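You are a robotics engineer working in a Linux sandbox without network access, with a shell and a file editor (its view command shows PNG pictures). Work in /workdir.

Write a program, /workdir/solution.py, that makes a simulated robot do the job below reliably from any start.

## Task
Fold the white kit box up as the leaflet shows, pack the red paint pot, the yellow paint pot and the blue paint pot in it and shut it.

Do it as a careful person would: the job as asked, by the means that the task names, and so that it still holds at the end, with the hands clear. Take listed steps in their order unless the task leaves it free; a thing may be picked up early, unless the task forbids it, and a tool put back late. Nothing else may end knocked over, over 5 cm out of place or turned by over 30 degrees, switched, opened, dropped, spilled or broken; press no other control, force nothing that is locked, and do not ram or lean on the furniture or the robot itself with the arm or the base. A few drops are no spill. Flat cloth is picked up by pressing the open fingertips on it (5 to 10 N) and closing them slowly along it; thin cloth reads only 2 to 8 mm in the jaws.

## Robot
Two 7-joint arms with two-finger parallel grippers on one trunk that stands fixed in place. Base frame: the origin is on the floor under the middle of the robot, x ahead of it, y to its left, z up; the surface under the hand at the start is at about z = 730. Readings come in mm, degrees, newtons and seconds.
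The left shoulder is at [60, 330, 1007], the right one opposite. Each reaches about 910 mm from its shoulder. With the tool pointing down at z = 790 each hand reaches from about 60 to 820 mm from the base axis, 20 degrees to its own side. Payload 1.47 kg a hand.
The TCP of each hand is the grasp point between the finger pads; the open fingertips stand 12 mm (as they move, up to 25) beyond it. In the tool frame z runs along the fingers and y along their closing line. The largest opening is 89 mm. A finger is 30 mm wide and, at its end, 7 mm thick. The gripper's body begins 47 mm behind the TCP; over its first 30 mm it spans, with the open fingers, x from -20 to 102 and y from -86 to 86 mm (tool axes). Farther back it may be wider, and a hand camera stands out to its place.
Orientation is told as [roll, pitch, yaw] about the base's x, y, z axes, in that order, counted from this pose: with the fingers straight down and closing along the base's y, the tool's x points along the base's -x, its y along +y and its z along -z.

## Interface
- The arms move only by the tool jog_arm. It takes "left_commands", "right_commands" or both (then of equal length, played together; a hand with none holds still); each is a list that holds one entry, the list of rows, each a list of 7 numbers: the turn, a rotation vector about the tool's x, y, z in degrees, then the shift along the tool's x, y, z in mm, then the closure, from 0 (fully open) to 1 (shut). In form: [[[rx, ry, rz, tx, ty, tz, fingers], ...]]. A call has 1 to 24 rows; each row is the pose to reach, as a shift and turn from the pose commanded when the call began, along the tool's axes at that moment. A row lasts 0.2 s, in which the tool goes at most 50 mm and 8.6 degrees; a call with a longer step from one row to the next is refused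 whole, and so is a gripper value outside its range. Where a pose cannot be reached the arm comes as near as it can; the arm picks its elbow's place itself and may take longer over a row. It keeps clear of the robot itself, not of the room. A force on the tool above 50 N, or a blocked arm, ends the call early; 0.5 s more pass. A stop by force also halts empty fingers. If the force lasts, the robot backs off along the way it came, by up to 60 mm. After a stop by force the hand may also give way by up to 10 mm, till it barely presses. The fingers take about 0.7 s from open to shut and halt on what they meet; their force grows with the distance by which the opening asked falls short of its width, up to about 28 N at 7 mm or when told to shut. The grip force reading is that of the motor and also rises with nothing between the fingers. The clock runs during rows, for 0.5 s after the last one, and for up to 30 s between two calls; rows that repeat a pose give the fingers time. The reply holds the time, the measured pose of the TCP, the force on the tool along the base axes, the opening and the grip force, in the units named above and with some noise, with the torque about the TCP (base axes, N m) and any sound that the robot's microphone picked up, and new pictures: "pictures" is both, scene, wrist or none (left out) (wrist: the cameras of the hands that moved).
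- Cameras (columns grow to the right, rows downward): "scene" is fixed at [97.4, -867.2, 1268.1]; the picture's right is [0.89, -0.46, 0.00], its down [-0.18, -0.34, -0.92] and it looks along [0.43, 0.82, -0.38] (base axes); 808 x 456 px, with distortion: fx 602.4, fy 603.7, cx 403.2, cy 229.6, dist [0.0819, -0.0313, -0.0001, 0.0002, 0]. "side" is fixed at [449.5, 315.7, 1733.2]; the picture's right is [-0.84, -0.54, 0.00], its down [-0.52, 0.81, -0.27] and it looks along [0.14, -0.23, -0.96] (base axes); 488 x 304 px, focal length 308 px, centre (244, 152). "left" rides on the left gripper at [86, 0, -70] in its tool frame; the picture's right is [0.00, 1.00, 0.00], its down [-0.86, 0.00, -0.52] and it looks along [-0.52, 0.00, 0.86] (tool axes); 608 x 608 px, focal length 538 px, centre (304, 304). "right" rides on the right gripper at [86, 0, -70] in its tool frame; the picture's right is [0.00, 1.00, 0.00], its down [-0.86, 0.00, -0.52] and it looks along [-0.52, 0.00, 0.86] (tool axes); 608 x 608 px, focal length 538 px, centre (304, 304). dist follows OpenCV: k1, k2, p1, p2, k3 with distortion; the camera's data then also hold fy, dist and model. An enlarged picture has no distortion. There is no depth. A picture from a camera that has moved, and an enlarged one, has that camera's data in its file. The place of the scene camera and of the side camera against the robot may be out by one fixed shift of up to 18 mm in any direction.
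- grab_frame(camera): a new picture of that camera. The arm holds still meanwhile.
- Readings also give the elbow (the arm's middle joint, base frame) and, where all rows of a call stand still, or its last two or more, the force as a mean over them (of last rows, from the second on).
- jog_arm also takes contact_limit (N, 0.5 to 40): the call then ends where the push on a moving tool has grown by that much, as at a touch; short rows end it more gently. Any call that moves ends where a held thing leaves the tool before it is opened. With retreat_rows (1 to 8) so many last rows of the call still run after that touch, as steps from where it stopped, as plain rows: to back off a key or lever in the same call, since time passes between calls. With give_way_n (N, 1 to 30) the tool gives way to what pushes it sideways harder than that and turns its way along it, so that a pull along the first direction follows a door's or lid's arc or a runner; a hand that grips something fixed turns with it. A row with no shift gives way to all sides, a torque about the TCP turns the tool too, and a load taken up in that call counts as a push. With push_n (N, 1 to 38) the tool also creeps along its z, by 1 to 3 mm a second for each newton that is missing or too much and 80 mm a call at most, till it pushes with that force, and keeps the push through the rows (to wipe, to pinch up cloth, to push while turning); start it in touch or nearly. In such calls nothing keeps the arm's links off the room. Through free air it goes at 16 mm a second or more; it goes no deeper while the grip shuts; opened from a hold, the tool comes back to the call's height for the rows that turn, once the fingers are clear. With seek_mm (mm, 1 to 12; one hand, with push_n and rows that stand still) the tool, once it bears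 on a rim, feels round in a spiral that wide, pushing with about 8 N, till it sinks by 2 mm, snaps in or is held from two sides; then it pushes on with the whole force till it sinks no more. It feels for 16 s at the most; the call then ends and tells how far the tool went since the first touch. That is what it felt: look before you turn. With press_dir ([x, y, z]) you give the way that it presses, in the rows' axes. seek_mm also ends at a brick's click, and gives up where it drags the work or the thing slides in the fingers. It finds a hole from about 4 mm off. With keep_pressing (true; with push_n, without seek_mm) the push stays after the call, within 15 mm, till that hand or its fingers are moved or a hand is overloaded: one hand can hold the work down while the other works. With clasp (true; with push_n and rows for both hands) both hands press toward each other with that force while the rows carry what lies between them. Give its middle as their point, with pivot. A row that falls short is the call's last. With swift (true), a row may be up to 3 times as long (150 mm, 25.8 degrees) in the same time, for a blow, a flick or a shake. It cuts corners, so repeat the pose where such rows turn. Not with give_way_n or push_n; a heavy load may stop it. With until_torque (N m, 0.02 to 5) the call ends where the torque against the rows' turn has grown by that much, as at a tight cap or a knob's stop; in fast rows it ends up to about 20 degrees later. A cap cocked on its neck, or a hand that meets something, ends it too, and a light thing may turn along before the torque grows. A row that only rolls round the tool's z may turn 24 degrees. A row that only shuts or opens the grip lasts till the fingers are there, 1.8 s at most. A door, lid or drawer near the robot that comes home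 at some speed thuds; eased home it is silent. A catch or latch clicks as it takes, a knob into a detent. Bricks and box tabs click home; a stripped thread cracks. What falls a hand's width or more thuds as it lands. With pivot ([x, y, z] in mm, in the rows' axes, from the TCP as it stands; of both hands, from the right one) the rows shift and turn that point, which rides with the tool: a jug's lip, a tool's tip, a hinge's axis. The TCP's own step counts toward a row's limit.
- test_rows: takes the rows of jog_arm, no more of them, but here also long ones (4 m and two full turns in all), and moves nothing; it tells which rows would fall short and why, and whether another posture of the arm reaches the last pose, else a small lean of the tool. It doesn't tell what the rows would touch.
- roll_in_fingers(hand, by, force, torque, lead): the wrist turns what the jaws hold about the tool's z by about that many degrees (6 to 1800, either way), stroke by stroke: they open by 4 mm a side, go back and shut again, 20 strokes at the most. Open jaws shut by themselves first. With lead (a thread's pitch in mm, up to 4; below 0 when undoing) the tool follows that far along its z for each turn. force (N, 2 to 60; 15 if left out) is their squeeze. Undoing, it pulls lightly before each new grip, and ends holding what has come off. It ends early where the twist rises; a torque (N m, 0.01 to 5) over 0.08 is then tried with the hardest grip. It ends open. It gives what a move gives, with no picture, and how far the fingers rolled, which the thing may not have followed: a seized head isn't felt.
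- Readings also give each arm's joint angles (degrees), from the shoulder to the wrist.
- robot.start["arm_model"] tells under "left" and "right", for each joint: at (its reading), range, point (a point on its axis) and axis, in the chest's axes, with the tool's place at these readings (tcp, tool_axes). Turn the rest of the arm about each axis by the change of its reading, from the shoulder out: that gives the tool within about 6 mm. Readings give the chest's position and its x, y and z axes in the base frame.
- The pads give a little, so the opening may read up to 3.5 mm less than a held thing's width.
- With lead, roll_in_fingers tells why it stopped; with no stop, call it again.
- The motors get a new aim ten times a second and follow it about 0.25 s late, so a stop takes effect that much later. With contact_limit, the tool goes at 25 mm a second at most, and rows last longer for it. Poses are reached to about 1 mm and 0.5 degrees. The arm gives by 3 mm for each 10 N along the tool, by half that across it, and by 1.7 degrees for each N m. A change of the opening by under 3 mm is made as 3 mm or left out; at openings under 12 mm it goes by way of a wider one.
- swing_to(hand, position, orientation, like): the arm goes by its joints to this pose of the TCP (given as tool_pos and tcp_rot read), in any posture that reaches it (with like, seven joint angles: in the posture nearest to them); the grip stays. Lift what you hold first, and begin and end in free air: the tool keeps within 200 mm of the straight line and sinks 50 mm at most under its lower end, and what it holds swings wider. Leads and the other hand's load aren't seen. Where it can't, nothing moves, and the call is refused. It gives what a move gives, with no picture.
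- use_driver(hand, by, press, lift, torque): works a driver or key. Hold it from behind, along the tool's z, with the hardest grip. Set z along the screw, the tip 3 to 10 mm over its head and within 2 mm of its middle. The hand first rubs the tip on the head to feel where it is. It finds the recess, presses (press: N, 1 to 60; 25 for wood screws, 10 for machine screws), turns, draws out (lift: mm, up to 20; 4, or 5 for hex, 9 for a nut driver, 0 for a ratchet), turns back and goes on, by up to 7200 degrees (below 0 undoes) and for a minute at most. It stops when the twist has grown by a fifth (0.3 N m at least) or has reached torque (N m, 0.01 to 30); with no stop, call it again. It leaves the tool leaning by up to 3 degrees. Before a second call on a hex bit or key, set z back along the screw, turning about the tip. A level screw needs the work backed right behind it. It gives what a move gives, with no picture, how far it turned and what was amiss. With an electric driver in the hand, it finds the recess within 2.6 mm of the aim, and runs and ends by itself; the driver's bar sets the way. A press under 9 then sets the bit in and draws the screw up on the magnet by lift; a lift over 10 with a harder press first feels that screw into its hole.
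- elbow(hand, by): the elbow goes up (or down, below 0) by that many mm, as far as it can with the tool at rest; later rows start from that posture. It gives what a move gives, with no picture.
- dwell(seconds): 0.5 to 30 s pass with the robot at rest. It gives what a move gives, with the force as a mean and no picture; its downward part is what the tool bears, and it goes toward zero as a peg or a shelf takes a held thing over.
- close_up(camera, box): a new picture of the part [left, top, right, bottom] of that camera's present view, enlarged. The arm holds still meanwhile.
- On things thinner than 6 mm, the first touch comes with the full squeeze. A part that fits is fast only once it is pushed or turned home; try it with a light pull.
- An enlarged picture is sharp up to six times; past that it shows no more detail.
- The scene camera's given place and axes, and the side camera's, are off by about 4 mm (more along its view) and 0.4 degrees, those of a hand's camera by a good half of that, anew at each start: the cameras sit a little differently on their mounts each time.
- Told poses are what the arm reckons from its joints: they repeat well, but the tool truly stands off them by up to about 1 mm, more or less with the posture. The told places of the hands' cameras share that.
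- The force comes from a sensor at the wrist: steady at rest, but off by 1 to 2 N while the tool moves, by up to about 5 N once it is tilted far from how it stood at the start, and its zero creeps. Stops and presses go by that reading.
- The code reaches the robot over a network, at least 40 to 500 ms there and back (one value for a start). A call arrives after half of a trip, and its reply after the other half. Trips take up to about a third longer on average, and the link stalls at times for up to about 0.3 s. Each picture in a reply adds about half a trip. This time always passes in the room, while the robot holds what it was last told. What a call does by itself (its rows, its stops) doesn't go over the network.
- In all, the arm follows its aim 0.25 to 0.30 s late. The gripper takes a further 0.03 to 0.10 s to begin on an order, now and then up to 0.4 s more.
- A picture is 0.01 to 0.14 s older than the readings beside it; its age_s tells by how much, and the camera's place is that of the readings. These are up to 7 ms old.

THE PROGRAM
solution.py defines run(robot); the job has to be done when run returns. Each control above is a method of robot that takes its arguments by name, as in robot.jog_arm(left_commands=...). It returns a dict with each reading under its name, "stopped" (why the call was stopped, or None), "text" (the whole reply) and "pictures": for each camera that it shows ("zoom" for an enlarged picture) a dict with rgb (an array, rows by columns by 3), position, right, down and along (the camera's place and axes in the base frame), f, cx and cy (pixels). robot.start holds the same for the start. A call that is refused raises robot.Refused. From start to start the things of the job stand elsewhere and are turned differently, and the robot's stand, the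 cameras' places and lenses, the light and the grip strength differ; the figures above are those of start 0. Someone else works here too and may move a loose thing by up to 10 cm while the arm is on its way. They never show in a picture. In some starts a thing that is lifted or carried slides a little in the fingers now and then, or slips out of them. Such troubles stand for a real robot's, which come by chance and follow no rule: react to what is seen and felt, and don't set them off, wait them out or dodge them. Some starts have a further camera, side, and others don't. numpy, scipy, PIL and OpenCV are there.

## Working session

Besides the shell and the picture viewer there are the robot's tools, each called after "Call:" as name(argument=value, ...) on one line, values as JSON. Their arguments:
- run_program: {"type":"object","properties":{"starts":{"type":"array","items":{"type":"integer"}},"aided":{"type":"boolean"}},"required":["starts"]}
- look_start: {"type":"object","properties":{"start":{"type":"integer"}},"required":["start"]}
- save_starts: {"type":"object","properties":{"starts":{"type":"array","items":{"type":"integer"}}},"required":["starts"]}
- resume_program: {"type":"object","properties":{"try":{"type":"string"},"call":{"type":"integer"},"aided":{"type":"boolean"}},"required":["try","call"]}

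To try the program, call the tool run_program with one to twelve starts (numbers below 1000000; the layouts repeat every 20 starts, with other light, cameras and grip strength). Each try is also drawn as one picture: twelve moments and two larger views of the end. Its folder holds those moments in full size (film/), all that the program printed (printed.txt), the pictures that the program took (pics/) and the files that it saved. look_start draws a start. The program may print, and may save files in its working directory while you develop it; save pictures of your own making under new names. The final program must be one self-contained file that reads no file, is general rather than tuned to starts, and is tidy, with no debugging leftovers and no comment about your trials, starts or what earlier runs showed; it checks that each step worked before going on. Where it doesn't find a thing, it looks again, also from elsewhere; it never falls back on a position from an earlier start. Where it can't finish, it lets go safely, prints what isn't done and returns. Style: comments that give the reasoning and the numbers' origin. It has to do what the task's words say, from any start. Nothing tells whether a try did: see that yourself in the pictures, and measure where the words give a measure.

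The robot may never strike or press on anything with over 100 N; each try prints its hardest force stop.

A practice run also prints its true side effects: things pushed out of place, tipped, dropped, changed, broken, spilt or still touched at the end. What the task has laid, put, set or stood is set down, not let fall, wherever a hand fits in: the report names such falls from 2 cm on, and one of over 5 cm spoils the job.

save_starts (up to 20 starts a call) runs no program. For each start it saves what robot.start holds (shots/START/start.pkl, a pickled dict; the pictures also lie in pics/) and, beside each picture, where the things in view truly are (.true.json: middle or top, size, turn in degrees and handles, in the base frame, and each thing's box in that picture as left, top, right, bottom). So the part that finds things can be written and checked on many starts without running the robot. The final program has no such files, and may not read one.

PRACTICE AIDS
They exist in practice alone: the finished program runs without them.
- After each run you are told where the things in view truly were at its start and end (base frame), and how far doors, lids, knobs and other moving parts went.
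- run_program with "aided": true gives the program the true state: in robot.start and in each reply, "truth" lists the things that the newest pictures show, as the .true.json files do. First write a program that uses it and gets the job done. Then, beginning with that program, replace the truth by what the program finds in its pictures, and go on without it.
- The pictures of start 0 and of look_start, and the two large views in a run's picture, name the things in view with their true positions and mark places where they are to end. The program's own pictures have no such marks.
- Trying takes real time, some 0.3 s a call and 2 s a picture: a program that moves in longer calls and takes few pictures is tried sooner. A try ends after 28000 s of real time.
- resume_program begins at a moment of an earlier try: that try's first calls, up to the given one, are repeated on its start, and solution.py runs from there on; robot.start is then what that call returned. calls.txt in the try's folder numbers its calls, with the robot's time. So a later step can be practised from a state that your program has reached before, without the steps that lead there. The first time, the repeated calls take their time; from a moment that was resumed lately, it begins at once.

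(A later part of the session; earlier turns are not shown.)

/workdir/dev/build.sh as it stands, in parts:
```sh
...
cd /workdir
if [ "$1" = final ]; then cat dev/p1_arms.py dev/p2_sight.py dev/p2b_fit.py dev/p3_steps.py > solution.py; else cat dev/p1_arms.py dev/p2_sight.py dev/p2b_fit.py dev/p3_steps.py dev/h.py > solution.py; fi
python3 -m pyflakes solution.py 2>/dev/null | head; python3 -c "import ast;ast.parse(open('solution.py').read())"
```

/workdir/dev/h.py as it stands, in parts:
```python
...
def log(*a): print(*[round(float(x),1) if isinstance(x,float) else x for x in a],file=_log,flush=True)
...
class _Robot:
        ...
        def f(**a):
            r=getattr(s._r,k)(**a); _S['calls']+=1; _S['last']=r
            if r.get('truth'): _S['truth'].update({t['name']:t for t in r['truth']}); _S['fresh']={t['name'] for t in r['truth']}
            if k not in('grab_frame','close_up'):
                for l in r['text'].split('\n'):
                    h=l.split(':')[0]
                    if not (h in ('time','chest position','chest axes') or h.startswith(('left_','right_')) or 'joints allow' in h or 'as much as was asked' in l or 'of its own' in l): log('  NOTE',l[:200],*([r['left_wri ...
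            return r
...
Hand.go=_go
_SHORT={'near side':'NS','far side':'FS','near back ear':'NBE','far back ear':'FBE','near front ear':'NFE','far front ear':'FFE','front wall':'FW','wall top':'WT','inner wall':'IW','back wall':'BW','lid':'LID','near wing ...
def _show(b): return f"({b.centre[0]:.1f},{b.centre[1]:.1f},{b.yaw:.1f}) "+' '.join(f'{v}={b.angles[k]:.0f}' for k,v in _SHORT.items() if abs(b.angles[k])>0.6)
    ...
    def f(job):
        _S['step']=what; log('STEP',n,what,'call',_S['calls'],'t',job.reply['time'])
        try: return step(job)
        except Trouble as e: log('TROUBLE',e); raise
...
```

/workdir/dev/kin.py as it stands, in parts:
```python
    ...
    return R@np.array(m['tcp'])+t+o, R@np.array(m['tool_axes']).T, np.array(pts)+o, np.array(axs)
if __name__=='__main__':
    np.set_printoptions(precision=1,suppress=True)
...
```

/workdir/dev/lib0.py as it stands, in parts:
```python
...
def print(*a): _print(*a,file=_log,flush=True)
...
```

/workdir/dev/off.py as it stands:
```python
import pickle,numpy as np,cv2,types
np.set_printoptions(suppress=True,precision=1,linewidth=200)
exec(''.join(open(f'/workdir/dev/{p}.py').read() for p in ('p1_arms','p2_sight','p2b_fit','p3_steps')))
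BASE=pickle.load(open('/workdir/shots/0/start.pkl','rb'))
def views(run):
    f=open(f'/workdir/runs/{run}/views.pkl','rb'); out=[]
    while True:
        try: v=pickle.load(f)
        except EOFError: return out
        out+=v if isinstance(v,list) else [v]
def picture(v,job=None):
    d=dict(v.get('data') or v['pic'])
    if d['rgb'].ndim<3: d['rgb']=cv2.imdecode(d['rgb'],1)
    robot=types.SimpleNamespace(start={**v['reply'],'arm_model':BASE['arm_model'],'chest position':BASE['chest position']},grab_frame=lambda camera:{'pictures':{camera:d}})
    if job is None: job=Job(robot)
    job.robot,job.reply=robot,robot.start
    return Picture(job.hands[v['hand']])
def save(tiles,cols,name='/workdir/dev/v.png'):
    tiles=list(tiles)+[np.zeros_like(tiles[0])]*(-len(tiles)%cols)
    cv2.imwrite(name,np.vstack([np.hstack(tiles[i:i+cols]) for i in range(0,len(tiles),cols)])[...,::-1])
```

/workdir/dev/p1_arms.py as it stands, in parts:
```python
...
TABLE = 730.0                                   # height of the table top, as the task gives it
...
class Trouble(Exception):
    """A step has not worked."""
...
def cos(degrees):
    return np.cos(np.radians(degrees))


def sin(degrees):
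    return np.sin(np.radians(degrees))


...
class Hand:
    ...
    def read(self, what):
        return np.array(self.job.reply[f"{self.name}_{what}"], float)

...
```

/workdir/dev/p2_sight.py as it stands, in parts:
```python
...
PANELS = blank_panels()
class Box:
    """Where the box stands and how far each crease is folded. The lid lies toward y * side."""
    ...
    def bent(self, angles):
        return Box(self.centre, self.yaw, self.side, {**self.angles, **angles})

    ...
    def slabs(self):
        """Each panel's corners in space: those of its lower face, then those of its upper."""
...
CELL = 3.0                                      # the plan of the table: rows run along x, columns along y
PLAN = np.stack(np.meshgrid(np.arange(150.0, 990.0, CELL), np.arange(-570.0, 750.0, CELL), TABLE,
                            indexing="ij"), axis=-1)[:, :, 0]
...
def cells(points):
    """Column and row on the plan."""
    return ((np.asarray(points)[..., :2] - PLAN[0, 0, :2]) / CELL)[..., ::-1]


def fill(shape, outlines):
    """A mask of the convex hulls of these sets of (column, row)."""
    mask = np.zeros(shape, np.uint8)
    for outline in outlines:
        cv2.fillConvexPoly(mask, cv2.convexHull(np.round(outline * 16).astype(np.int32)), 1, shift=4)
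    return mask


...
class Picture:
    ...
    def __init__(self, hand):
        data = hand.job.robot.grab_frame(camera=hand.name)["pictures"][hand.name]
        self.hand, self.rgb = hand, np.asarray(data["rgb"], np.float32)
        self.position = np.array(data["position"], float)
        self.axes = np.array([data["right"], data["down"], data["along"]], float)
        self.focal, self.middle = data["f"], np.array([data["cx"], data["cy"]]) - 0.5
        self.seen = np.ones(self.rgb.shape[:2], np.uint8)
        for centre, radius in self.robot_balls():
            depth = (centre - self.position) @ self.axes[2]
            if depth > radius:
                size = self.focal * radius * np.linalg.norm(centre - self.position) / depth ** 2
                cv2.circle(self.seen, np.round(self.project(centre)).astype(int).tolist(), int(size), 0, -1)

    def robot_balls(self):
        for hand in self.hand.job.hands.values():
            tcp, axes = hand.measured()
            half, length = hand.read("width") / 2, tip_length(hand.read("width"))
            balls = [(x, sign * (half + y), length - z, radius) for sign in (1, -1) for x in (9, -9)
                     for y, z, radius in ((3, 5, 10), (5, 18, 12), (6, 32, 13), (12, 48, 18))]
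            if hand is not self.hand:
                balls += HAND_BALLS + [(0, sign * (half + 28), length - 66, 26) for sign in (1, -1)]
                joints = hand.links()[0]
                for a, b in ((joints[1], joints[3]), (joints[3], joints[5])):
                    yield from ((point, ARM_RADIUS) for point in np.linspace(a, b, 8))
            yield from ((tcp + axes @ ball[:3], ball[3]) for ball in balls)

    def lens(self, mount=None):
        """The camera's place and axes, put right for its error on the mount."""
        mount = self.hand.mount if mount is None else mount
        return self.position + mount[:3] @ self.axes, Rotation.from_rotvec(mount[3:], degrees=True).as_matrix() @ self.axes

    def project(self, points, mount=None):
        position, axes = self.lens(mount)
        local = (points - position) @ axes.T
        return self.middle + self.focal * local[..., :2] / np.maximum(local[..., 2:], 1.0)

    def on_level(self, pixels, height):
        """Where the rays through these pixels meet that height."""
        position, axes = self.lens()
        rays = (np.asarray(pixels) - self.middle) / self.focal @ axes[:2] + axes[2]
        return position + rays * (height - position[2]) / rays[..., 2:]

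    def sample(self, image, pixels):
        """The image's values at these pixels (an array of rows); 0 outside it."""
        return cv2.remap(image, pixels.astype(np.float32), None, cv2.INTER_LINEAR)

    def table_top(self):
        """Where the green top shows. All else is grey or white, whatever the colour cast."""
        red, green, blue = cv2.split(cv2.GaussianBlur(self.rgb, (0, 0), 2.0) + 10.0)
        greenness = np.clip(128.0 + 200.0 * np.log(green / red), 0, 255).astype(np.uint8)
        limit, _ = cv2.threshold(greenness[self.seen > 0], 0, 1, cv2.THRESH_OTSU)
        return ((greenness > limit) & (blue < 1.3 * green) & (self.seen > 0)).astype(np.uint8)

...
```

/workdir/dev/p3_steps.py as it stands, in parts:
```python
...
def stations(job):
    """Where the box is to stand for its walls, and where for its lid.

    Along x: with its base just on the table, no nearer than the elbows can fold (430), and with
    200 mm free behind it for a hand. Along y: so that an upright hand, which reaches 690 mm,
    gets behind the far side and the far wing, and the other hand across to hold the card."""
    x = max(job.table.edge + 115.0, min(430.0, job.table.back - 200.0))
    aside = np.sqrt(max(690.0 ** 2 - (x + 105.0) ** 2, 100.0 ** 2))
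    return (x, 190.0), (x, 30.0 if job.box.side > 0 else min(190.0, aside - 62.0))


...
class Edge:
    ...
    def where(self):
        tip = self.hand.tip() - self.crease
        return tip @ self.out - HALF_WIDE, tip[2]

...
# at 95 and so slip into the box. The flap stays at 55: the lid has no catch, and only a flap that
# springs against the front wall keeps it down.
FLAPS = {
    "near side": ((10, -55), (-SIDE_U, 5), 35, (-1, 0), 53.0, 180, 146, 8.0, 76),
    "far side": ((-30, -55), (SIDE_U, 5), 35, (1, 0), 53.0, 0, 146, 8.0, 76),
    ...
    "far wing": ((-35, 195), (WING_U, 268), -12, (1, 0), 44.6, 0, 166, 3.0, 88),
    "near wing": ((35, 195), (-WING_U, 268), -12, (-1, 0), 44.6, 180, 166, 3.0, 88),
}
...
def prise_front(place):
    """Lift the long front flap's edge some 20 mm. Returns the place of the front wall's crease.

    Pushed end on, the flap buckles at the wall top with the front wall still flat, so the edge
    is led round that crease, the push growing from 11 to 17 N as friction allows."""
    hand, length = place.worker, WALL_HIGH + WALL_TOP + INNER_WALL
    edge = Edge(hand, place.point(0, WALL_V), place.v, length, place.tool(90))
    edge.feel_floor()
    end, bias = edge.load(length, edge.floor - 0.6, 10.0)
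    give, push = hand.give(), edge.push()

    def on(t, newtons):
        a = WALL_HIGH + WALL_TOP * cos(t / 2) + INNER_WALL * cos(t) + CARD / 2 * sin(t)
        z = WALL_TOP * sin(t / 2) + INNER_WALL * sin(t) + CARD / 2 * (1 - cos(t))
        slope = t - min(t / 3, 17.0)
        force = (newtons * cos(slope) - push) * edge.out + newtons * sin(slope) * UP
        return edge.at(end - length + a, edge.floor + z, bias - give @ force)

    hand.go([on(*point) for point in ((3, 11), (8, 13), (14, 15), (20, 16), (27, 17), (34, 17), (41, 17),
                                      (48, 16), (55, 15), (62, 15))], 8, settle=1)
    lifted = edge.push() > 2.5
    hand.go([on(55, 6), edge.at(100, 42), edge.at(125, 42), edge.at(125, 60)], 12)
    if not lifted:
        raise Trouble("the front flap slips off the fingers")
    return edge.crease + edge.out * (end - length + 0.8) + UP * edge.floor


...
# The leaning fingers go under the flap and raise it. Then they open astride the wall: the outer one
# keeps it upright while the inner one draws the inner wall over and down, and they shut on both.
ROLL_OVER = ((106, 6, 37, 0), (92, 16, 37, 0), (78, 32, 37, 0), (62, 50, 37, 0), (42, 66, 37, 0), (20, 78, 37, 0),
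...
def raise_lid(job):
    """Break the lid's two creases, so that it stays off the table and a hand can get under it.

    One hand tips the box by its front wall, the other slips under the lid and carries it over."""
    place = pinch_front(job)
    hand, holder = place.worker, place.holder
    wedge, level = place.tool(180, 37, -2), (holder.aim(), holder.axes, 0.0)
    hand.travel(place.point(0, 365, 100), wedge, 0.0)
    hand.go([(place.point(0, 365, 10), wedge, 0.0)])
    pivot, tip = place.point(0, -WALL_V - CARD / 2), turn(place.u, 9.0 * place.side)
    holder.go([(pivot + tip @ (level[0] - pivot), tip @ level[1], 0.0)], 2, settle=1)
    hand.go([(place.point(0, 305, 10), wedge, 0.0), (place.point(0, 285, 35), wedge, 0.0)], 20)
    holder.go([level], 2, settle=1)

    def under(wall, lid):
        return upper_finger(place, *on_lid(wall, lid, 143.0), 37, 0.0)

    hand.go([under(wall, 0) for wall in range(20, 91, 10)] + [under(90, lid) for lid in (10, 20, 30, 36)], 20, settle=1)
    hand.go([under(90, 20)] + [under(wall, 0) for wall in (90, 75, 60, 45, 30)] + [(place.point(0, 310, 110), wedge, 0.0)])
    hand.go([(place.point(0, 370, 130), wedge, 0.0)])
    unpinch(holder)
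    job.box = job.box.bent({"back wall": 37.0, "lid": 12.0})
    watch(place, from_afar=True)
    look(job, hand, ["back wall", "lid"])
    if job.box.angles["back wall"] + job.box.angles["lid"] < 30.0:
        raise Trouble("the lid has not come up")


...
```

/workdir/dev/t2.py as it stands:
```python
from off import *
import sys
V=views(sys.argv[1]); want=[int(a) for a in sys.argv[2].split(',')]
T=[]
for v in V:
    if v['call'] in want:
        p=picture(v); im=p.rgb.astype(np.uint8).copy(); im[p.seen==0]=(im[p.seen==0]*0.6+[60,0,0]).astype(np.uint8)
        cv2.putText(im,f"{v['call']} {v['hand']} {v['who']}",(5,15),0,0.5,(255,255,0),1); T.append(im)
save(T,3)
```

View /workdir/dev/v.png

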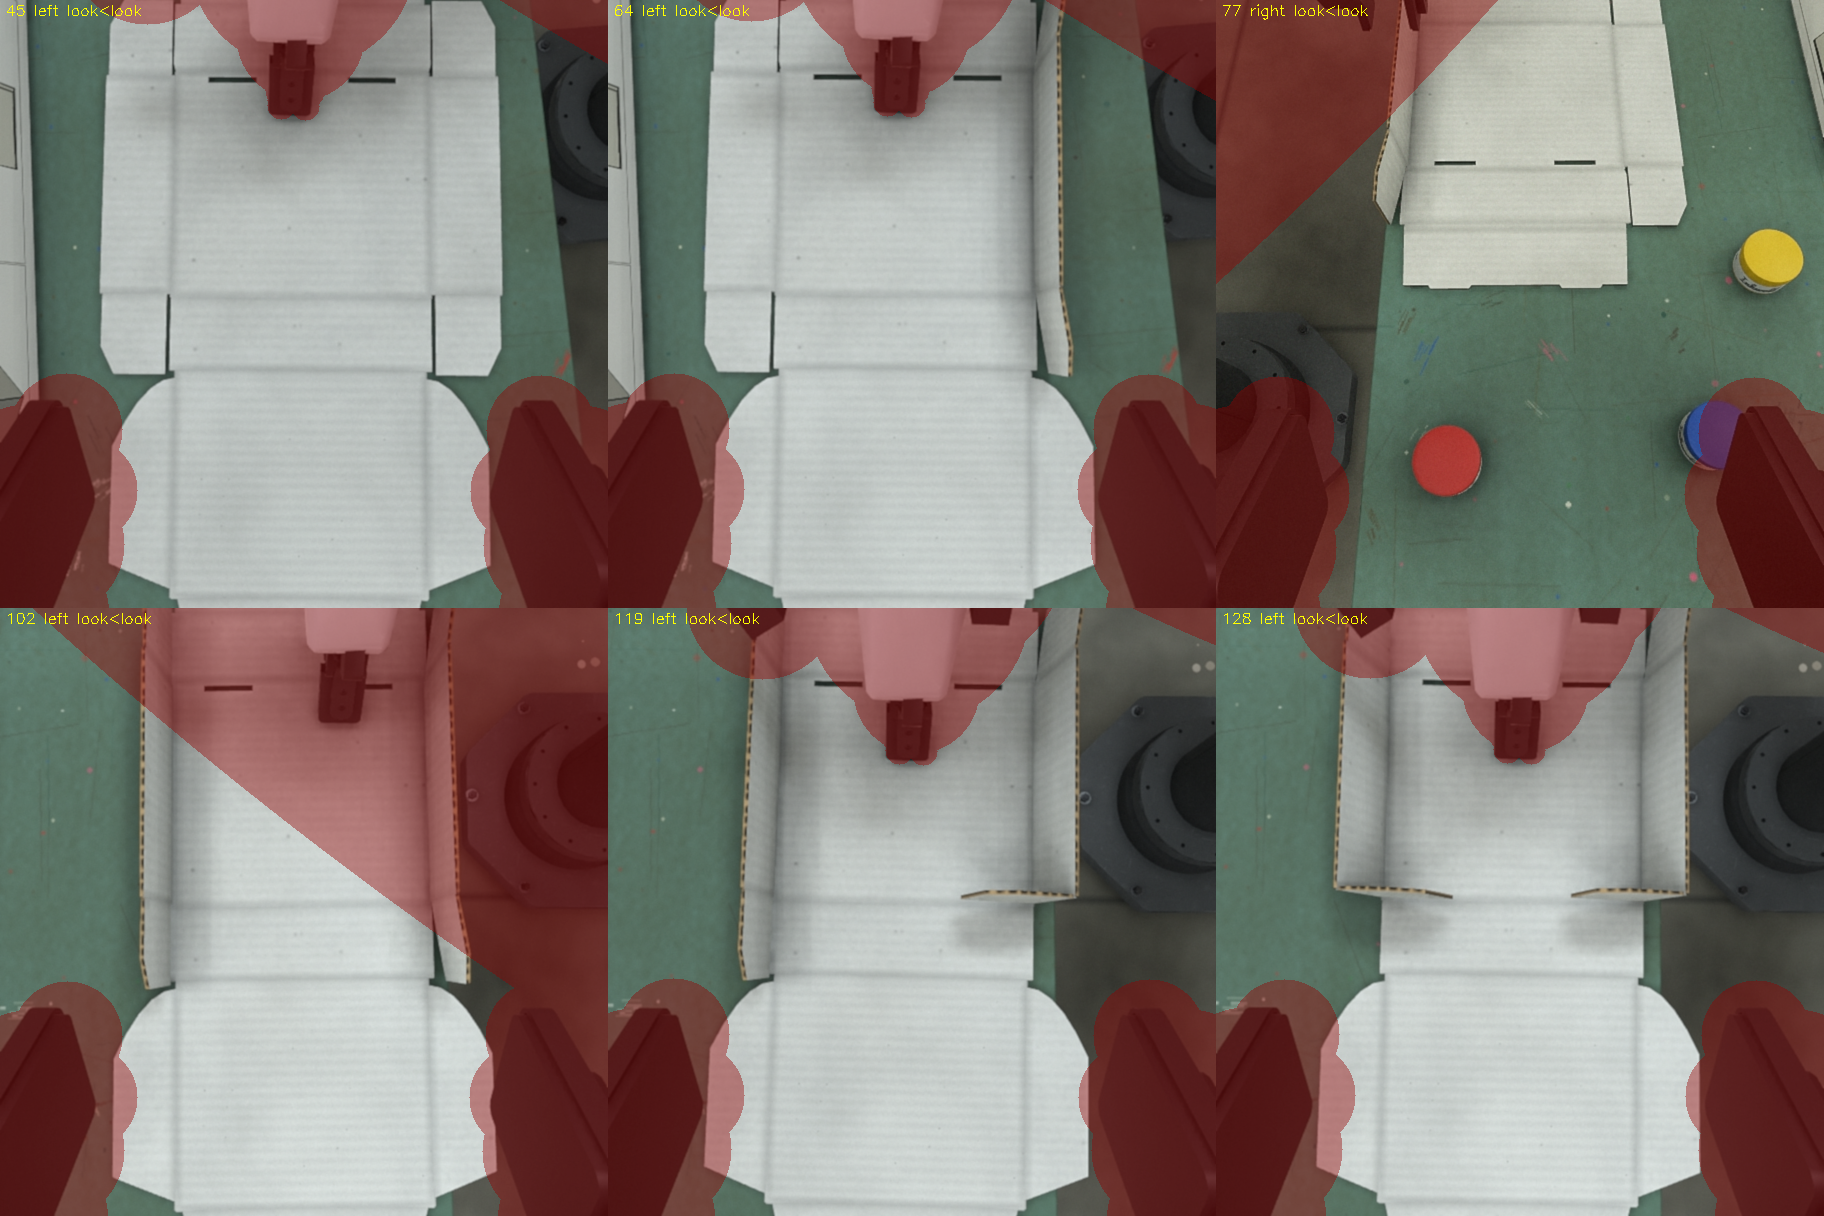

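```bash
cd /workdir && python3 - <<'E'
s=open('dev/p2_sight.py').read()
old=s[s.index("        self.seen = np.ones(self.rgb"):s.index("    def robot_balls")]
new='''        rays = self.rays(np.mgrid[1.5:self.rgb.shape[1]:4, 1.5:self.rgb.shape[0]:4].T, self.axes)
        rays /= np.linalg.norm(rays, axis=2, keepdims=True)
        centres, radii = (np.array(values) for values in zip(*self.robot_balls()))
        centres -= self.position
        hidden = rays @ centres.T > np.sqrt(np.maximum((centres ** 2).sum(1) - radii ** 2, 1.0))
        self.seen = np.kron(~hidden.any(axis=2), np.ones((4, 4))).astype(np.uint8)

'''
s=s.replace(old,new)
s=s.replace('''    def on_level(self, pixels, height):
        """Where the rays through these pixels meet that height."""
        position, axes = self.lens()
        rays = (np.asarray(pixels) - self.middle) / self.focal @ axes[:2] + axes[2]
''','''    def rays(self, pixels, axes):
        return (np.asarray(pixels) - self.middle) / self.focal @ axes[:2] + axes[2]

    def on_level(self, pixels, height):
        """Where the rays through these pixels meet that height."""
        position, axes = self.lens()
        rays = self.rays(pixels, axes)
''')
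open('dev/p2_sight.py','w').write(s)
E
cd dev; sed -i 's/T.append(im)/T.append(cv2.resize(im,(456,456),interpolation=cv2.INTER_AREA))/; s/save(T,3)/save(T,4)/' t2.py; python3 t2.py 037_start6 102,155,178,204,209,217,244,273,300,341,351,366
```

```text
(no output)
```

View /workdir/dev/v.png

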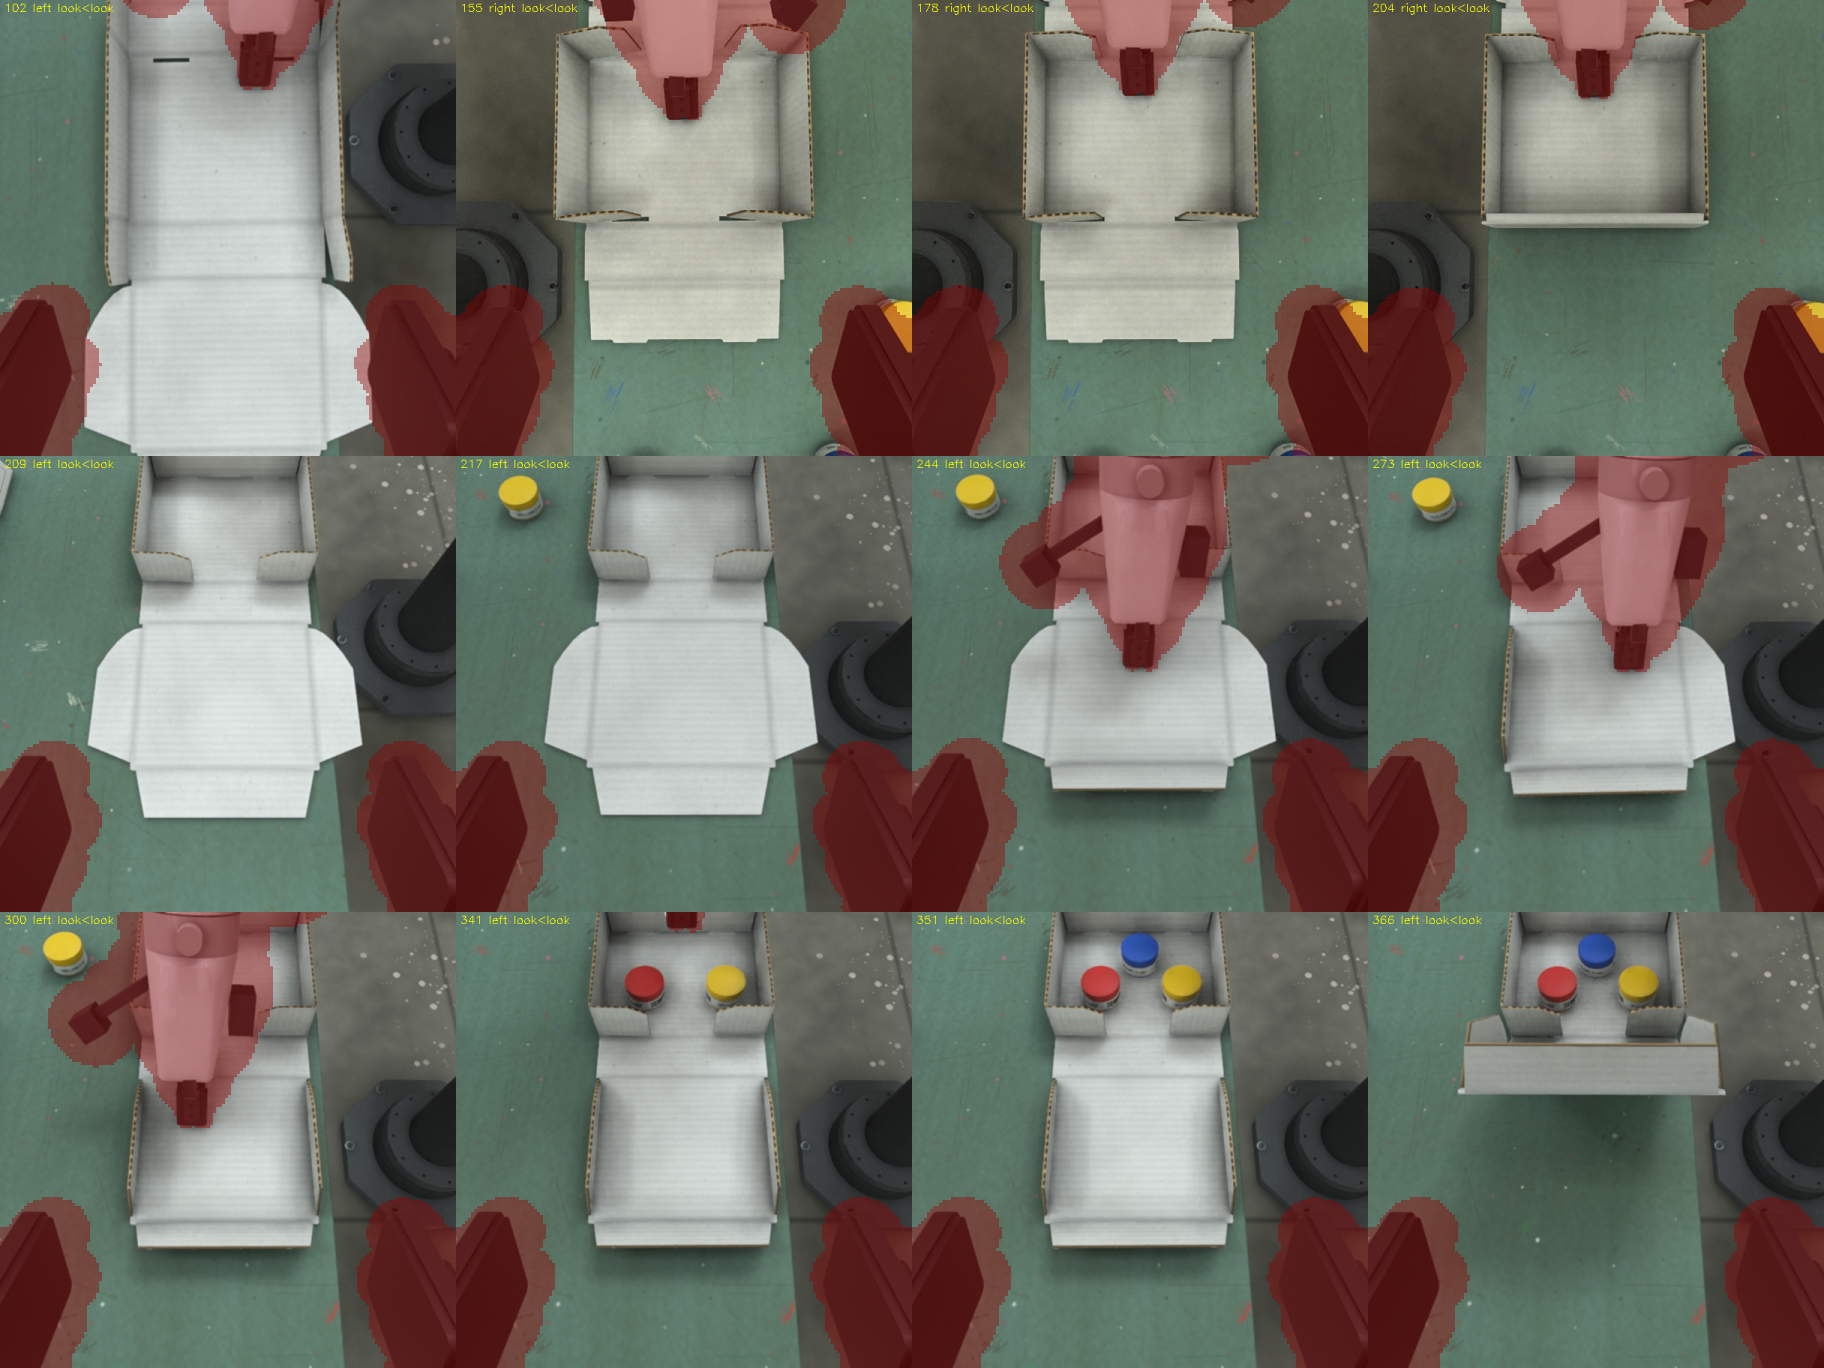

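```bash
cd /workdir && cat > dev/p2b_fit.py <<'E'

# ------------------------------------------------------------------- fitting the model to a picture

def cut_edges(name):
    """The pairs of corners of a panel between which it is cut, not creased."""
    outline = np.array(PANELS[name][3], float)
    creases = [(at, out) for panel, (parent, at, out, _) in PANELS.items() if parent and name in (panel, parent)]
    pairs = [(k, (k + 1) % len(outline)) for k in range(len(outline))]
    return [pair for pair in pairs if all(np.abs((outline[list(pair)] - at) @ out).max() > 0.1 for at, out in creases)]


CUT_EDGES = [cut_edges(name) for name in PANELS]


def corners(box):
    return np.concatenate([slab.reshape(-1, 3) for slab in box.slabs()])


class Clues:
    """The card in one picture: it is far brighter in red than the table, and its cut edges are brown."""

    def __init__(self, picture):
        self.picture = picture
        red, _, blue = cv2.split(cv2.GaussianBlur(picture.rgb, (0, 0), 0.9) + 6.0)
        table = picture.table_top()
        self.bright = red / np.median(red[table > 0])           # table 1, floor 1.2, shaded card 1.5, card 2.3
        warmth = np.log(red / blue)
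        self.brown = np.clip(warmth - np.median(warmth[self.bright > np.percentile(self.bright, 95)]), 0.0, 0.5)
        self.rim = cv2.morphologyEx(self.brown, cv2.MORPH_TOPHAT, np.ones((11, 11), np.uint8))
        # From -1 (surely not card) to 1; 0 where the robot hides the view.
        self.card = (np.clip((self.bright - 1.35) / 0.25, -1.0, 1.0) * (1 - table) - table) * picture.seen

    def cover(self, box):
        return fill(self.card.shape, [self.picture.project(slab.reshape(-1, 3)) for slab in box.slabs()])

    def traces(self, box):
        """Points 6 px apart on the box's outline and on the cut edges that face the camera.

        Returns each as weights of the model's corners, its normal in the picture, and whether it
        lies on a cut edge."""
        points = corners(box)
        pixels, one = self.picture.project(points), np.eye(len(points))
        lines, first = [], 0
        for slab, cuts in zip(box.slabs(), CUT_EDGES):
            count, middle, facing = slab.shape[1], slab.mean(axis=(0, 1)), []
            for a, b in cuts:
                spot = slab[:, [a, b]].mean(axis=(0, 1))
                out, sight = np.cross(slab[0, b] - slab[0, a], slab[1, a] - slab[0, a]), self.picture.position - spot
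                if np.sign(out @ (spot - middle)) * out @ sight > 0.5 * np.linalg.norm(out) * np.linalg.norm(sight):
                    facing.append({a, b})
                    lines.append((*((one[first + k] + one[first + count + k]) / 2 for k in (a, b)), True))
            hull = cv2.convexHull(pixels[first:first + 2 * count].astype(np.float32), returnPoints=False)[:, 0]
            lines += [(one[first + a], one[first + b], False) for a, b in zip(hull, np.roll(hull, -1))
                      if {a % count, b % count} not in facing]
            first += 2 * count
        weights, normals, on_cut = [], [], []
        for start, end, cut in lines:
            run = (end - start) @ pixels
            length = np.linalg.norm(run)
            for share in np.arange(4.0, min(length, 900.0) - 3.0, 6.0) / length:
                weights.append(start + share * (end - start))
                normals.append([run[1] / length, -run[0] / length])
                on_cut.append(cut)
        weights, normals, on_cut = np.array(weights), np.array(normals), np.array(on_cut)
        across = self.picture.project(weights @ points)[:, None] + normals[:, None] * np.array([[-5.0], [3.0], [7.0]])
        keep = (self.picture.sample(self.picture.seen, across).all(axis=1)
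                & (on_cut | ~self.picture.sample(self.cover(box), across)[:, 1:].any(axis=1)))
        return weights[keep], normals[keep], on_cut[keep]

    def match(self, box, reach):
        """The traces, and the pixel within `reach` along the normal where each really is (or NaN)."""
        weights, normals, on_cut = self.traces(box)
        if len(weights) < 10:
            return weights, normals, np.full(normals.shape, np.nan)
        pixels = self.picture.project(weights @ corners(box))
        steps = np.arange(-reach, reach + 0.1, 0.25)

        def profile(image, shift):
            return np.mean([self.picture.sample(image, (pixels + along * normals[:, ::-1] * [1, -1])[:, None]
                                                + normals[:, None] * (steps + shift)[:, None])
                            for along in (-2.0, 0.0, 2.0)], axis=0)

        # Strength 1 is a fifth of a clean edge's drop in brightness, or a third of a cut edge's brown.
        strength = np.where(on_cut[:, None], (profile(self.rim, -1.0) + profile(self.rim, 1.0)) / 0.2,
                            (profile(self.bright, -1.5) - profile(self.bright, 1.5)) / 0.2)
        best = (strength * (1.0 - 0.3 * (steps / (reach + 4.0)) ** 2)).argmax(axis=1)
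        found = (strength.max(axis=1) > 1.0) & (best > 0) & (best < len(steps) - 1)
        return weights, normals, pixels + normals * np.where(found, steps[best], np.nan)[:, None]

    def agreement(self, box):
        """The share of the traces that show where they should, in the worse of the two directions."""
        weights, normals, found = self.match(box, 4.0)
        near = np.linalg.norm(found - self.picture.project(weights @ corners(box)), axis=1) < 2.2
        return ((normals[near] ** 2).sum(axis=0) / ((normals ** 2).sum(axis=0) + 4.0)).min()

    def score(self, box):
        """How much card the model covers, plus the brown on its cut edges (6 by 8 px a point)."""
        weights, _, on_cut = self.traces(box)
        rim = self.picture.sample(cv2.dilate(self.rim, np.ones((5, 5), np.uint8)),
                                  self.picture.project(weights @ corners(box))[None])[0] if len(weights) else on_cut
        return (self.card * self.cover(box)).sum() + 48.0 * np.clip(rim[on_cut] / 0.2 - 0.3, None, 1.0).sum()


def refine(views, box, bent=(), hands=()):
    """Least squares on the box's place, the angles in `bent` and these hands' camera mounts."""
    start = np.r_[box.centre, box.yaw, [box.angles[name] for name in bent], np.ravel([hand.mount for hand in hands])]
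    # A mount is true to about 2.5 mm and 0.25 degrees; the other bounds only steady what is not seen.
    prior = np.r_[start[:3 + len(bent)], np.zeros(6 * len(hands))]
    spread = np.r_[20.0, 20.0, 10.0, [12.0] * len(bent), np.tile([2.5] * 3 + [0.25] * 3, len(hands))] / 3.0

    def model(values):
        for hand, mount in zip(hands, values[3 + len(bent):].reshape(-1, 6)):
            hand.mount = mount
        return box.moved(values[:2], values[2]).bent(dict(zip(bent, values[3:])))

    def misses(values, matches):
        points = corners(model(values))
        return np.concatenate([((view.picture.project(weights @ points) - found) * normals).sum(axis=1)
                               for view, (weights, normals, found) in zip(views, matches)])

    values = start
    for reach in (16.0, 12.0, 8.0, 5.0, 4.0):
        matches = [view.match(model(values), reach) for view in views]
        for _ in range(3):
            miss = misses(values, matches)
            slopes = np.array([(misses(values + step, matches) - miss) / 0.05 for step in 0.05 * np.eye(len(values))]).T
            slopes, miss = slopes[np.isfinite(miss)], miss[np.isfinite(miss)]
            weighted = slopes.T / (1.0 + (4.0 * miss / reach) ** 2)         # Cauchy weights, against strays
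            values = values - np.linalg.solve(weighted @ slopes + np.diag(spread ** -2),
                                              weighted @ miss + (values - prior) / spread ** 2)
    return model(values)


def search(views, box, yaws):
    """Slide the box's outline over the plan at each of these yaws; returns (score, box) of the best.

    Card inside the outline counts for it and card just outside against it, so the leaflet's wide
    white face scores nothing."""
    card = np.clip(sum(view.picture.sample(view.card, view.picture.project(PLAN)) for view in views), -1.0, 1.0)
    results = []
    for yaw in yaws:
        turned = box.moved(box.centre, yaw)
        shadows = [views[0].picture.on_level(views[0].picture.project(slab.reshape(-1, 3)), TABLE) for slab in turned.slabs()]
        outline = fill((281, 281), [cells(shadow) - cells(turned.centre) + 140.0 for shadow in shadows]).astype(np.float32)
        scores = cv2.filter2D(card, -1, outline - cv2.GaussianBlur(outline, (0, 0), 15.0 / CELL), borderType=cv2.BORDER_CONSTANT)
        results.append((scores.max(), turned.moved(PLAN[np.unravel_index(scores.argmax(), scores.shape)][:2], yaw)))
    return max(results, key=lambda result: result[0])


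def find_blank(pictures):
    """The flat blank, whichever way its lid lies."""
    views = [Clues(picture) for picture in pictures]
    _, box = max((search(views, Box((500.0, 150.0), 0.0, side), np.arange(-87.0, 90.0, 3.0)) for side in (1, -1)),
                 key=lambda result: result[0])
    box = refine(views, box)
    if max(view.agreement(box) for view in views) < 0.5:
        raise Trouble("the blank is not to be seen")
    return box


def fit_mounts(pictures, box):
    views = [Clues(picture) for picture in pictures]
    box = refine(views, box, hands=list({picture.hand: None for picture in pictures}))
    if sorted(view.agreement(box) for view in views)[1] < 0.6:
        raise Trouble("the pictures of the blank do not agree")
    return box


def fit_box(picture, box, bent):
    """The box near where it was, or else anywhere in the picture; None if the model fits nowhere."""
    view = Clues(picture)
    for moved in (False, True):
        if moved:
            box = search([view], box, box.yaw + np.arange(-36.0, 37.0, 3.0))[1]
        fit = box
        for name in bent:
            fit = max((fit.bent({name: angle}) for angle in [fit.angles[name], *np.arange(0.0, 125.0, 4.0)]), key=view.score)
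        fit = refine([view], fit, bent)
        if view.agreement(fit) > 0.6:
            return fit
    return None

E
cat > dev/t3.py <<'E'
from off import *
import sys,time
SH={'near side':'NS','far side':'FS','near back ear':'NBE','far back ear':'FBE','near front ear':'NFE','far front ear':'FFE','front wall':'FW','wall top':'WT','inner wall':'IW','back wall':'BW','lid':'LID','near wing':'NW','far wing':'FWG','flap':'LF'}
def calib(V):
    job=None; P=[]
    S=[v for v in V if v['who'] in('overlook<survey','calibrate<survey')][:6]
    for v in S: p=picture(v,job); job=p.hand.job; P.append(p)
    t=time.time(); b=find_blank(P[:2]); t1=time.time(); T=Box(*S[0]['true'])
    print('blank',b.centre-T.centre,round(b.yaw-T.yaw,2),b.side==T.side,round(t1-t,1),'s')
    b=fit_mounts(P,b); np.set_printoptions(precision=2)
    print('mounts',b.centre-T.centre,round(b.yaw-T.yaw,2),[h.mount for h in job.hands.values()],[round(Clues(p).agreement(b),2) for p in P],round(time.time()-t1,1),'s'); np.set_printoptions(precision=1)
    return job,b
def draw(view,b,txt=''):
    im=view.picture.rgb.astype(np.uint8).copy(); w,n,f=view.match(b,4.0); px=view.picture.project(w@corners(b))
    for p,q in zip(px,f): cv2.circle(im,np.round(p).astype(int).tolist(),1,(0,0,255) if np.linalg.norm(p-q)<2.2 else (255,0,0),-1)
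    cv2.putText(im,txt,(5,15),0,0.5,(255,255,0),1); return im
if __name__=='__main__':
  for run in sys.argv[1].split(','):
    V=views(run); job,b=calib(V); T=[]; want=[int(a) for a in sys.argv[2].split(',')] if len(sys.argv)>2 else None
    for v in V:
        if not v['who'].startswith('look') or (want and v['call'] not in want): continue
        p=picture(v,job); tr=Box(*v['true']); pr=Box(*v['prior']); t=time.time(); f=fit_box(p,pr,v['bent']); t=time.time()-t
        view=Clues(p)
        if f is None: print(v['call'],'NONE',round(view.agreement(refine([view],tr,v['bent'])),2),v['bent'])
        else: print(v['call'],v['hand'][0],f.centre-tr.centre,round(f.yaw-tr.yaw,1),'ag',round(view.agreement(f),2),' '.join(f'{SH[k]} {f.angles[k]:.0f}/{tr.angles[k]:.0f}' for k in v['bent']),f'{t:.1f}s')
        if want: T.append(draw(view,f or tr,str(v['call'])))
    if want: save(T,3)
E
cd dev && python3 t3.py 037_start6
```

```text
blank [2.5 1. ] 0.04 True 1.2 s
mounts [-0.19  0.66] -0.05 [array([ 1.65, -0.14,  0.6 , -0.03, -0.11, -0.07]), array([ 0.44, -2.05, -1.34, -0.06,  0.1 , -0.35])] [np.float64(0.95), np.float64(0.87), np.float64(0.92), np.float64(0.91), np.float64(0.92), np.float64(0.92)] 0.7 s
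40 l [0.2 0.3] -0.0 ag 0.9  0.1s
45 l [-0.   0.2] -0.1 ag 0.9  0.1s
64 l [ 0.6 -0.2] -0.0 ag 0.86 NS 85/85 0.5s
69 r [-0.2  1.7] 0.1 ag 0.89  0.1s
77 r [-0.3  1.4] 0.1 ag 0.91  0.1s
80 l [0.4 0.3] 0.1 ag 0.91  0.1s
84 l [0.5 0.3] 0.1 ag 0.89  0.1s
102 l [-0.2 -0. ] 0.2 ag 0.86 FS 82/83 0.5s
106 l [-0.3 -0.1] -0.1 ag 0.87  0.1s
110 l [-0.3 -0. ] -0.1 ag 0.86  0.1s
119 l [0.  0.3] -0.2 ag 0.89 NBE 89/90 NS 70/71 0.8s
128 l [-0.5  0.4] -0.1 ag 0.93 FBE 87/88 FS 69/70 0.8s
133 r [-0.1 -0.3] -0.1 ag 0.94  0.1s
137 r [-0.  -0.2] 0.3 ag 0.92  0.1s
146 r [0.3 0.1] -0.0 ag 0.94 NFE 93/94 NS 71/72 0.8s
155 r [-0.5 -0.2] 0.0 ag 0.94 FFE 93/94 FS 72/73 0.8s
164 r [ 0.1 -0.1] -0.1 ag 0.95  0.1s
168 r [ 0.2 -0.1] 0.2 ag 0.95  0.1s
178 r [-0.2 -0.4] -0.1 ag 0.94 NS 86/86 FS 83/84 0.8s
204 r [-0.1 -0.5] 0.0 ag 0.77 FW 90/90 NS 89/89 FS 88/89 1.2s
209 l [0.3 0.1] 0.0 ag 0.96  0.1s
217 l [ 0.1 -0.8] -0.2 ag 0.92  0.1s
219 l [ 0.3 -0.9] 0.2 ag 0.93  0.1s
223 l [ 0.1 -0.9] 0.2 ag 0.93  0.1s
244 l [0.  0.2] 0.3 ag 0.94 LF 53/53 0.4s
248 l [ 0.8 -0.1] 0.5 ag 0.94  0.1s
253 l [ 0.8 -0.6] 0.4 ag 0.94  0.1s
273 l [0.8 0. ] 0.5 ag 0.93 FWG 96/97 0.4s
277 l [ 0.3 -0.7] 0.2 ag 0.89  0.1s
282 l [ 0.4 -0.7] 0.2 ag 0.94  0.1s
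300 l [-0.5 -0.5] -0.3 ag 0.89 NW 95/96 0.4s
311 l [ 0.5 -0.3] 0.1 ag 0.91  0.1s
326 l [ 0.6 -0.2] 0.1 ag 0.93  0.1s
341 l [ 0.6 -0.2] 0.1 ag 0.94  0.1s
351 l [ 0.6 -0.4] 0.1 ag 0.93  0.1s
366 l [-0.   0.1] -0.1 ag 0.87 BW 37/36 LID 11/12 0.8s
368 l [-0.  -1.4] -0.1 ag 0.85  0.1s
```

```bash
cd /workdir/dev && cat > t4.py <<'E'
from t3 import *
rng=np.random.default_rng(1); pert=float(sys.argv[2])
for run in sys.argv[1].split(','):
    V=views(run); print('==',run); job,b=calib(V); E=[]; n=0
    for v in V:
        if not v['who'].startswith('look'): continue
        p=picture(v,job); tr=Box(*v['true']); pr=Box(*v['prior']); n+=1
        if pert:
            a=rng.uniform(0,360); r=rng.uniform(0.1,1)*pert; pr=pr.moved(pr.centre+r*np.array([cos(a),sin(a)]),pr.yaw+rng.uniform(-1,1)*r*0.25)
        t=time.time(); f=fit_box(p,pr,v['bent']); t=time.time()-t; view=Clues(p)
        if f is None: print(v['call'],'NONE',round(view.agreement(refine([view],tr,v['bent'])),2),v['bent'],pr.centre-tr.centre,round(pr.yaw-tr.yaw)); continue
        e=[*(f.centre-tr.centre),f.yaw-tr.yaw,max([abs(f.angles[k]-tr.angles[k]) for k in v['bent']]+[0]),view.agreement(f),t]; E.append(e)
        if np.hypot(*e[:2])>2 or abs(e[2])>0.9 or e[3]>3 or e[4]<0.72: print(v['call'],v['hand'][0],np.array(e[:3]),'ag',round(e[4],2),' '.join(f'{SH[k]} {f.angles[k]:.0f}/{tr.angles[k]:.0f}' for k in v['bent']),pr.centre-tr.centre)
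    if E: print(n,'looks; rms',np.round(np.sqrt((np.array(E)**2).mean(0)),2).tolist())
E
python3 t4.py 037_start8,037_start16,036_start6,036_start8,036_start13,036_start16 0; python3 t4.py 037_start6,037_start16 100
```

```text
== 037_start8
blank [-1.3 -0.3] 0.5 True 1.3 s
mounts [-2.15  1.06] 0.46 [array([ 0.34, -0.35, -2.69,  0.12,  0.  ,  0.24]), array([ 1.64, -0.36,  2.88, -0.12,  0.31,  0.09])] [np.float64(0.8), np.float64(0.76), np.float64(0.81), np.float64(0.25), np.float64(0.74), np.float64(0.77)] 0.8 s
24 l [-2.1  0.7 -0.1] ag 0.8  [0. 0.]
28 l [-2.1  0.7 -0.1] ag 0.79  [0. 0.]
55 l [-1.4  0.3 -0. ] ag 0.71 NS 86/86 [1. 0.]
60 r [-1.2  2.4  0.1] ag 0.89  [1. 0.]
68 r [-1.3  2.5 -0.1] ag 0.92  [0. 1.]
71 l [-2.3  0.6 -0.1] ag 0.89  [0. 0.]
76 l [-2.2  0.5 -0.1] ag 0.89  [0. 0.]
95 l [-2.2  0.2 -0.1] ag 0.83 FS 82/83 [ 0. -1.]
113 l [-2.2 -0.3 -0.1] ag 0.86 NBE 13/13 NS 85/86 [-30.  24.]
11 looks; rms [1.83, 1.12, 0.1, 0.19, 0.85, 0.61]
== 037_start16
blank [-0.1 -0.3] 0.03 True 1.2 s
mounts [-0.82 -0.12] -0.05 [array([-0.68,  1.1 , -1.64, -0.  , -0.1 ,  0.11]), array([ 0.58,  0.71, -2.53,  0.02,  0.32, -0.06])] [np.float64(0.91), np.float64(0.92), np.float64(0.93), np.float64(0.93), np.float64(0.92), np.float64(0.91)] 0.8 s
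83 r [-0.9  1.9 -0.1] ag 0.94  [2. 1.]
91 r [-0.5  2.2 -0.1] ag 0.93  [1. 0.]
19 looks; rms [0.64, 0.92, 0.21, 0.44, 0.92, 0.49]
== 036_start6
blank [2.3 1. ] 0.01 True 1.3 s
mounts [-0.11  0.43] -0.1 [array([ 2.14, -0.24,  0.85, -0.03, -0.05, -0.12]), array([ 0.42, -2.47, -1.57, -0.04,  0.1 , -0.42])] [np.float64(0.95), np.float64(0.87), np.float64(0.92), np.float64(0.91), np.float64(0.92), np.float64(0.91)] 0.8 s
76 r [-0.4  2.3 -0. ] ag 0.92  [1. 1.]
181 r [-0.7  0.4 -0. ] ag 0.7 NFE 76/29 FFE -1/-1 NS 81/80 FS 65/66 [-5. -2.]
21 looks; rms [0.42, 0.77, 0.1, 10.24, 0.9, 1.38]
== 036_start8
blank [-1.4 -0.3] 0.55 True 1.2 s
mounts [-2.16  0.88] 0.45 [array([ 0.82, -0.35, -3.03,  0.11,  0.07,  0.25]), array([ 2.11, -0.3 ,  3.28, -0.14,  0.33,  0.06])] [np.float64(0.8), np.float64(0.77), np.float64(0.8), np.float64(0.32), np.float64(0.78), np.float64(0.8)] 0.9 s
45 l [-2.2  0.4  0.2] ag 0.69 NS 85/85 [0. 0.]
50 r [-1.1  2.7  0.1] ag 0.88  [1. 0.]
58 r [-0.4  2.1 -0.1] ag 0.92  [0. 1.]
105 l [-2.4 -0.4 -0.2] ag 0.9 NBE 14/15 FBE -1/-1 NS 85/86 FS 82/82 [-28.  39.]
127 r [-2.3  1.1 -0.1] ag 0.93  [-1.  1.]
14 looks; rms [1.71, 1.04, 0.12, 0.3, 0.86, 1.09]
== 036_start13
blank [-2.5  1.4] -0.08 True 1.2 s
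mounts [-0.69 -0.28] 0.07 [array([-2.25, -0.74, -0.48, -0.15, -0.08,  0.21]), array([ 0.68, -0.14,  0.51,  0.01, -0.06, -0.06])] [np.float64(0.94), np.float64(0.84), np.float64(0.9), np.float64(0.91), np.float64(0.92), np.float64(0.92)] 0.8 s
13 looks; rms [0.87, 0.68, 0.08, 0.34, 0.89, 1.65]
== 036_start16
blank [-0.  -0.2] 0.04 True 1.1 s
mounts [-0.78 -0.23] -0.06 [array([ 0.15,  1.69, -1.61, -0.05, -0.03,  0.09]), array([ 0.81,  0.8 , -2.8 ,  0.04,  0.31, -0.02])] [np.float64(0.89), np.float64(0.92), np.float64(0.93), np.float64(0.92), np.float64(0.92), np.float64(0.91)] 0.8 s
91 r [-0.5  2.  -0.2] ag 0.95  [1. 1.]
13 looks; rms [0.86, 0.87, 0.21, 0.52, 0.92, 1.37]
== 037_start6
blank [2.5 1. ] 0.04 True 1.2 s
mounts [-0.19  0.66] -0.05 [array([ 1.65, -0.14,  0.6 , -0.03, -0.11, -0.07]), array([ 0.44, -2.05, -1.34, -0.06,  0.1 , -0.35])] [np.float64(0.95), np.float64(0.87), np.float64(0.92), np.float64(0.91), np.float64(0.92), np.float64(0.92)] 0.8 s
204 NONE 0.77 ['front wall', 'near side', 'far side'] [ 58.2 -67. ] -1
37 looks; rms [0.41, 0.57, 0.18, 0.47, 0.91, 0.87]
== 037_start16
blank [-0.1 -0.3] 0.03 True 1.1 s
mounts [-0.82 -0.12] -0.05 [array([-0.68,  1.1 , -1.64, -0.  , -0.1 ,  0.11]), array([ 0.58,  0.71, -2.53,  0.02,  0.32, -0.06])] [np.float64(0.91), np.float64(0.92), np.float64(0.93), np.float64(0.93), np.float64(0.92), np.float64(0.91)] 0.8 s
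83 r [-0.9  1.9 -0.1] ag 0.94  [-71.2 -43.3]
91 r [-0.5  2.2 -0.1] ag 0.93  [-32.3  37.8]
162 l [ 0.5 -0.7 -0.2] ag 0.85 NFE 32/93 NS 72/73 [ 12.1 -17.4]
19 looks; rms [0.65, 0.93, 0.21, 14.02, 0.92, 1.02]
```

```bash
cd /workdir/dev && cat > t5.py <<'E'
from t3 import *
V=views('037_start8'); job,b=calib(V); T=[]
for v in [v for v in V if v['who'] in('overlook<survey','calibrate<survey')][:6]:
    p=picture(v,job); print(v['call'],v['true'][:2]); T.append(draw(Clues(p),b,str(v['call'])))
T=T[:1]+T[2:5]
V=views('036_start6'); job,b=calib(V)
for v in V:
    if v['call']==181: p=picture(v,job); T.append(draw(Clues(p),Box(*v['true']),'true')); T.append(draw(Clues(p),fit_box(p,Box(*v['prior']),v['bent']),'fit'))
save(T,3)
E
python3 t5.py
```

```text
blank [-1.3 -0.3] 0.5 True 1.2 s
mounts [-2.15  1.06] 0.46 [array([ 0.34, -0.35, -2.69,  0.12,  0.  ,  0.24]), array([ 1.64, -0.36,  2.88, -0.12,  0.31,  0.09])] [np.float64(0.8), np.float64(0.76), np.float64(0.81), np.float64(0.25), np.float64(0.74), np.float64(0.77)] 0.8 s
4 (array([495.,  72.]), -3.0)
6 (array([495.,  72.]), -3.0)
8 (array([495.,  72.]), -2.533558888394575)
10 (array([495.,  72.]), -2.533558888394575)
14 (array([495.,  72.]), -2.5)
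16 (array([495.,  72.]), -2.5)
blank [2.3 1. ] 0.01 True 1.3 s
mounts [-0.11  0.43] -0.1 [array([ 2.14, -0.24,  0.85, -0.03, -0.05, -0.12]), array([ 0.42, -2.47, -1.57, -0.04,  0.1 , -0.42])] [np.float64(0.95), np.float64(0.87), np.float64(0.92), np.float64(0.91), np.float64(0.92), np.float64(0.91)] 0.8 s
```

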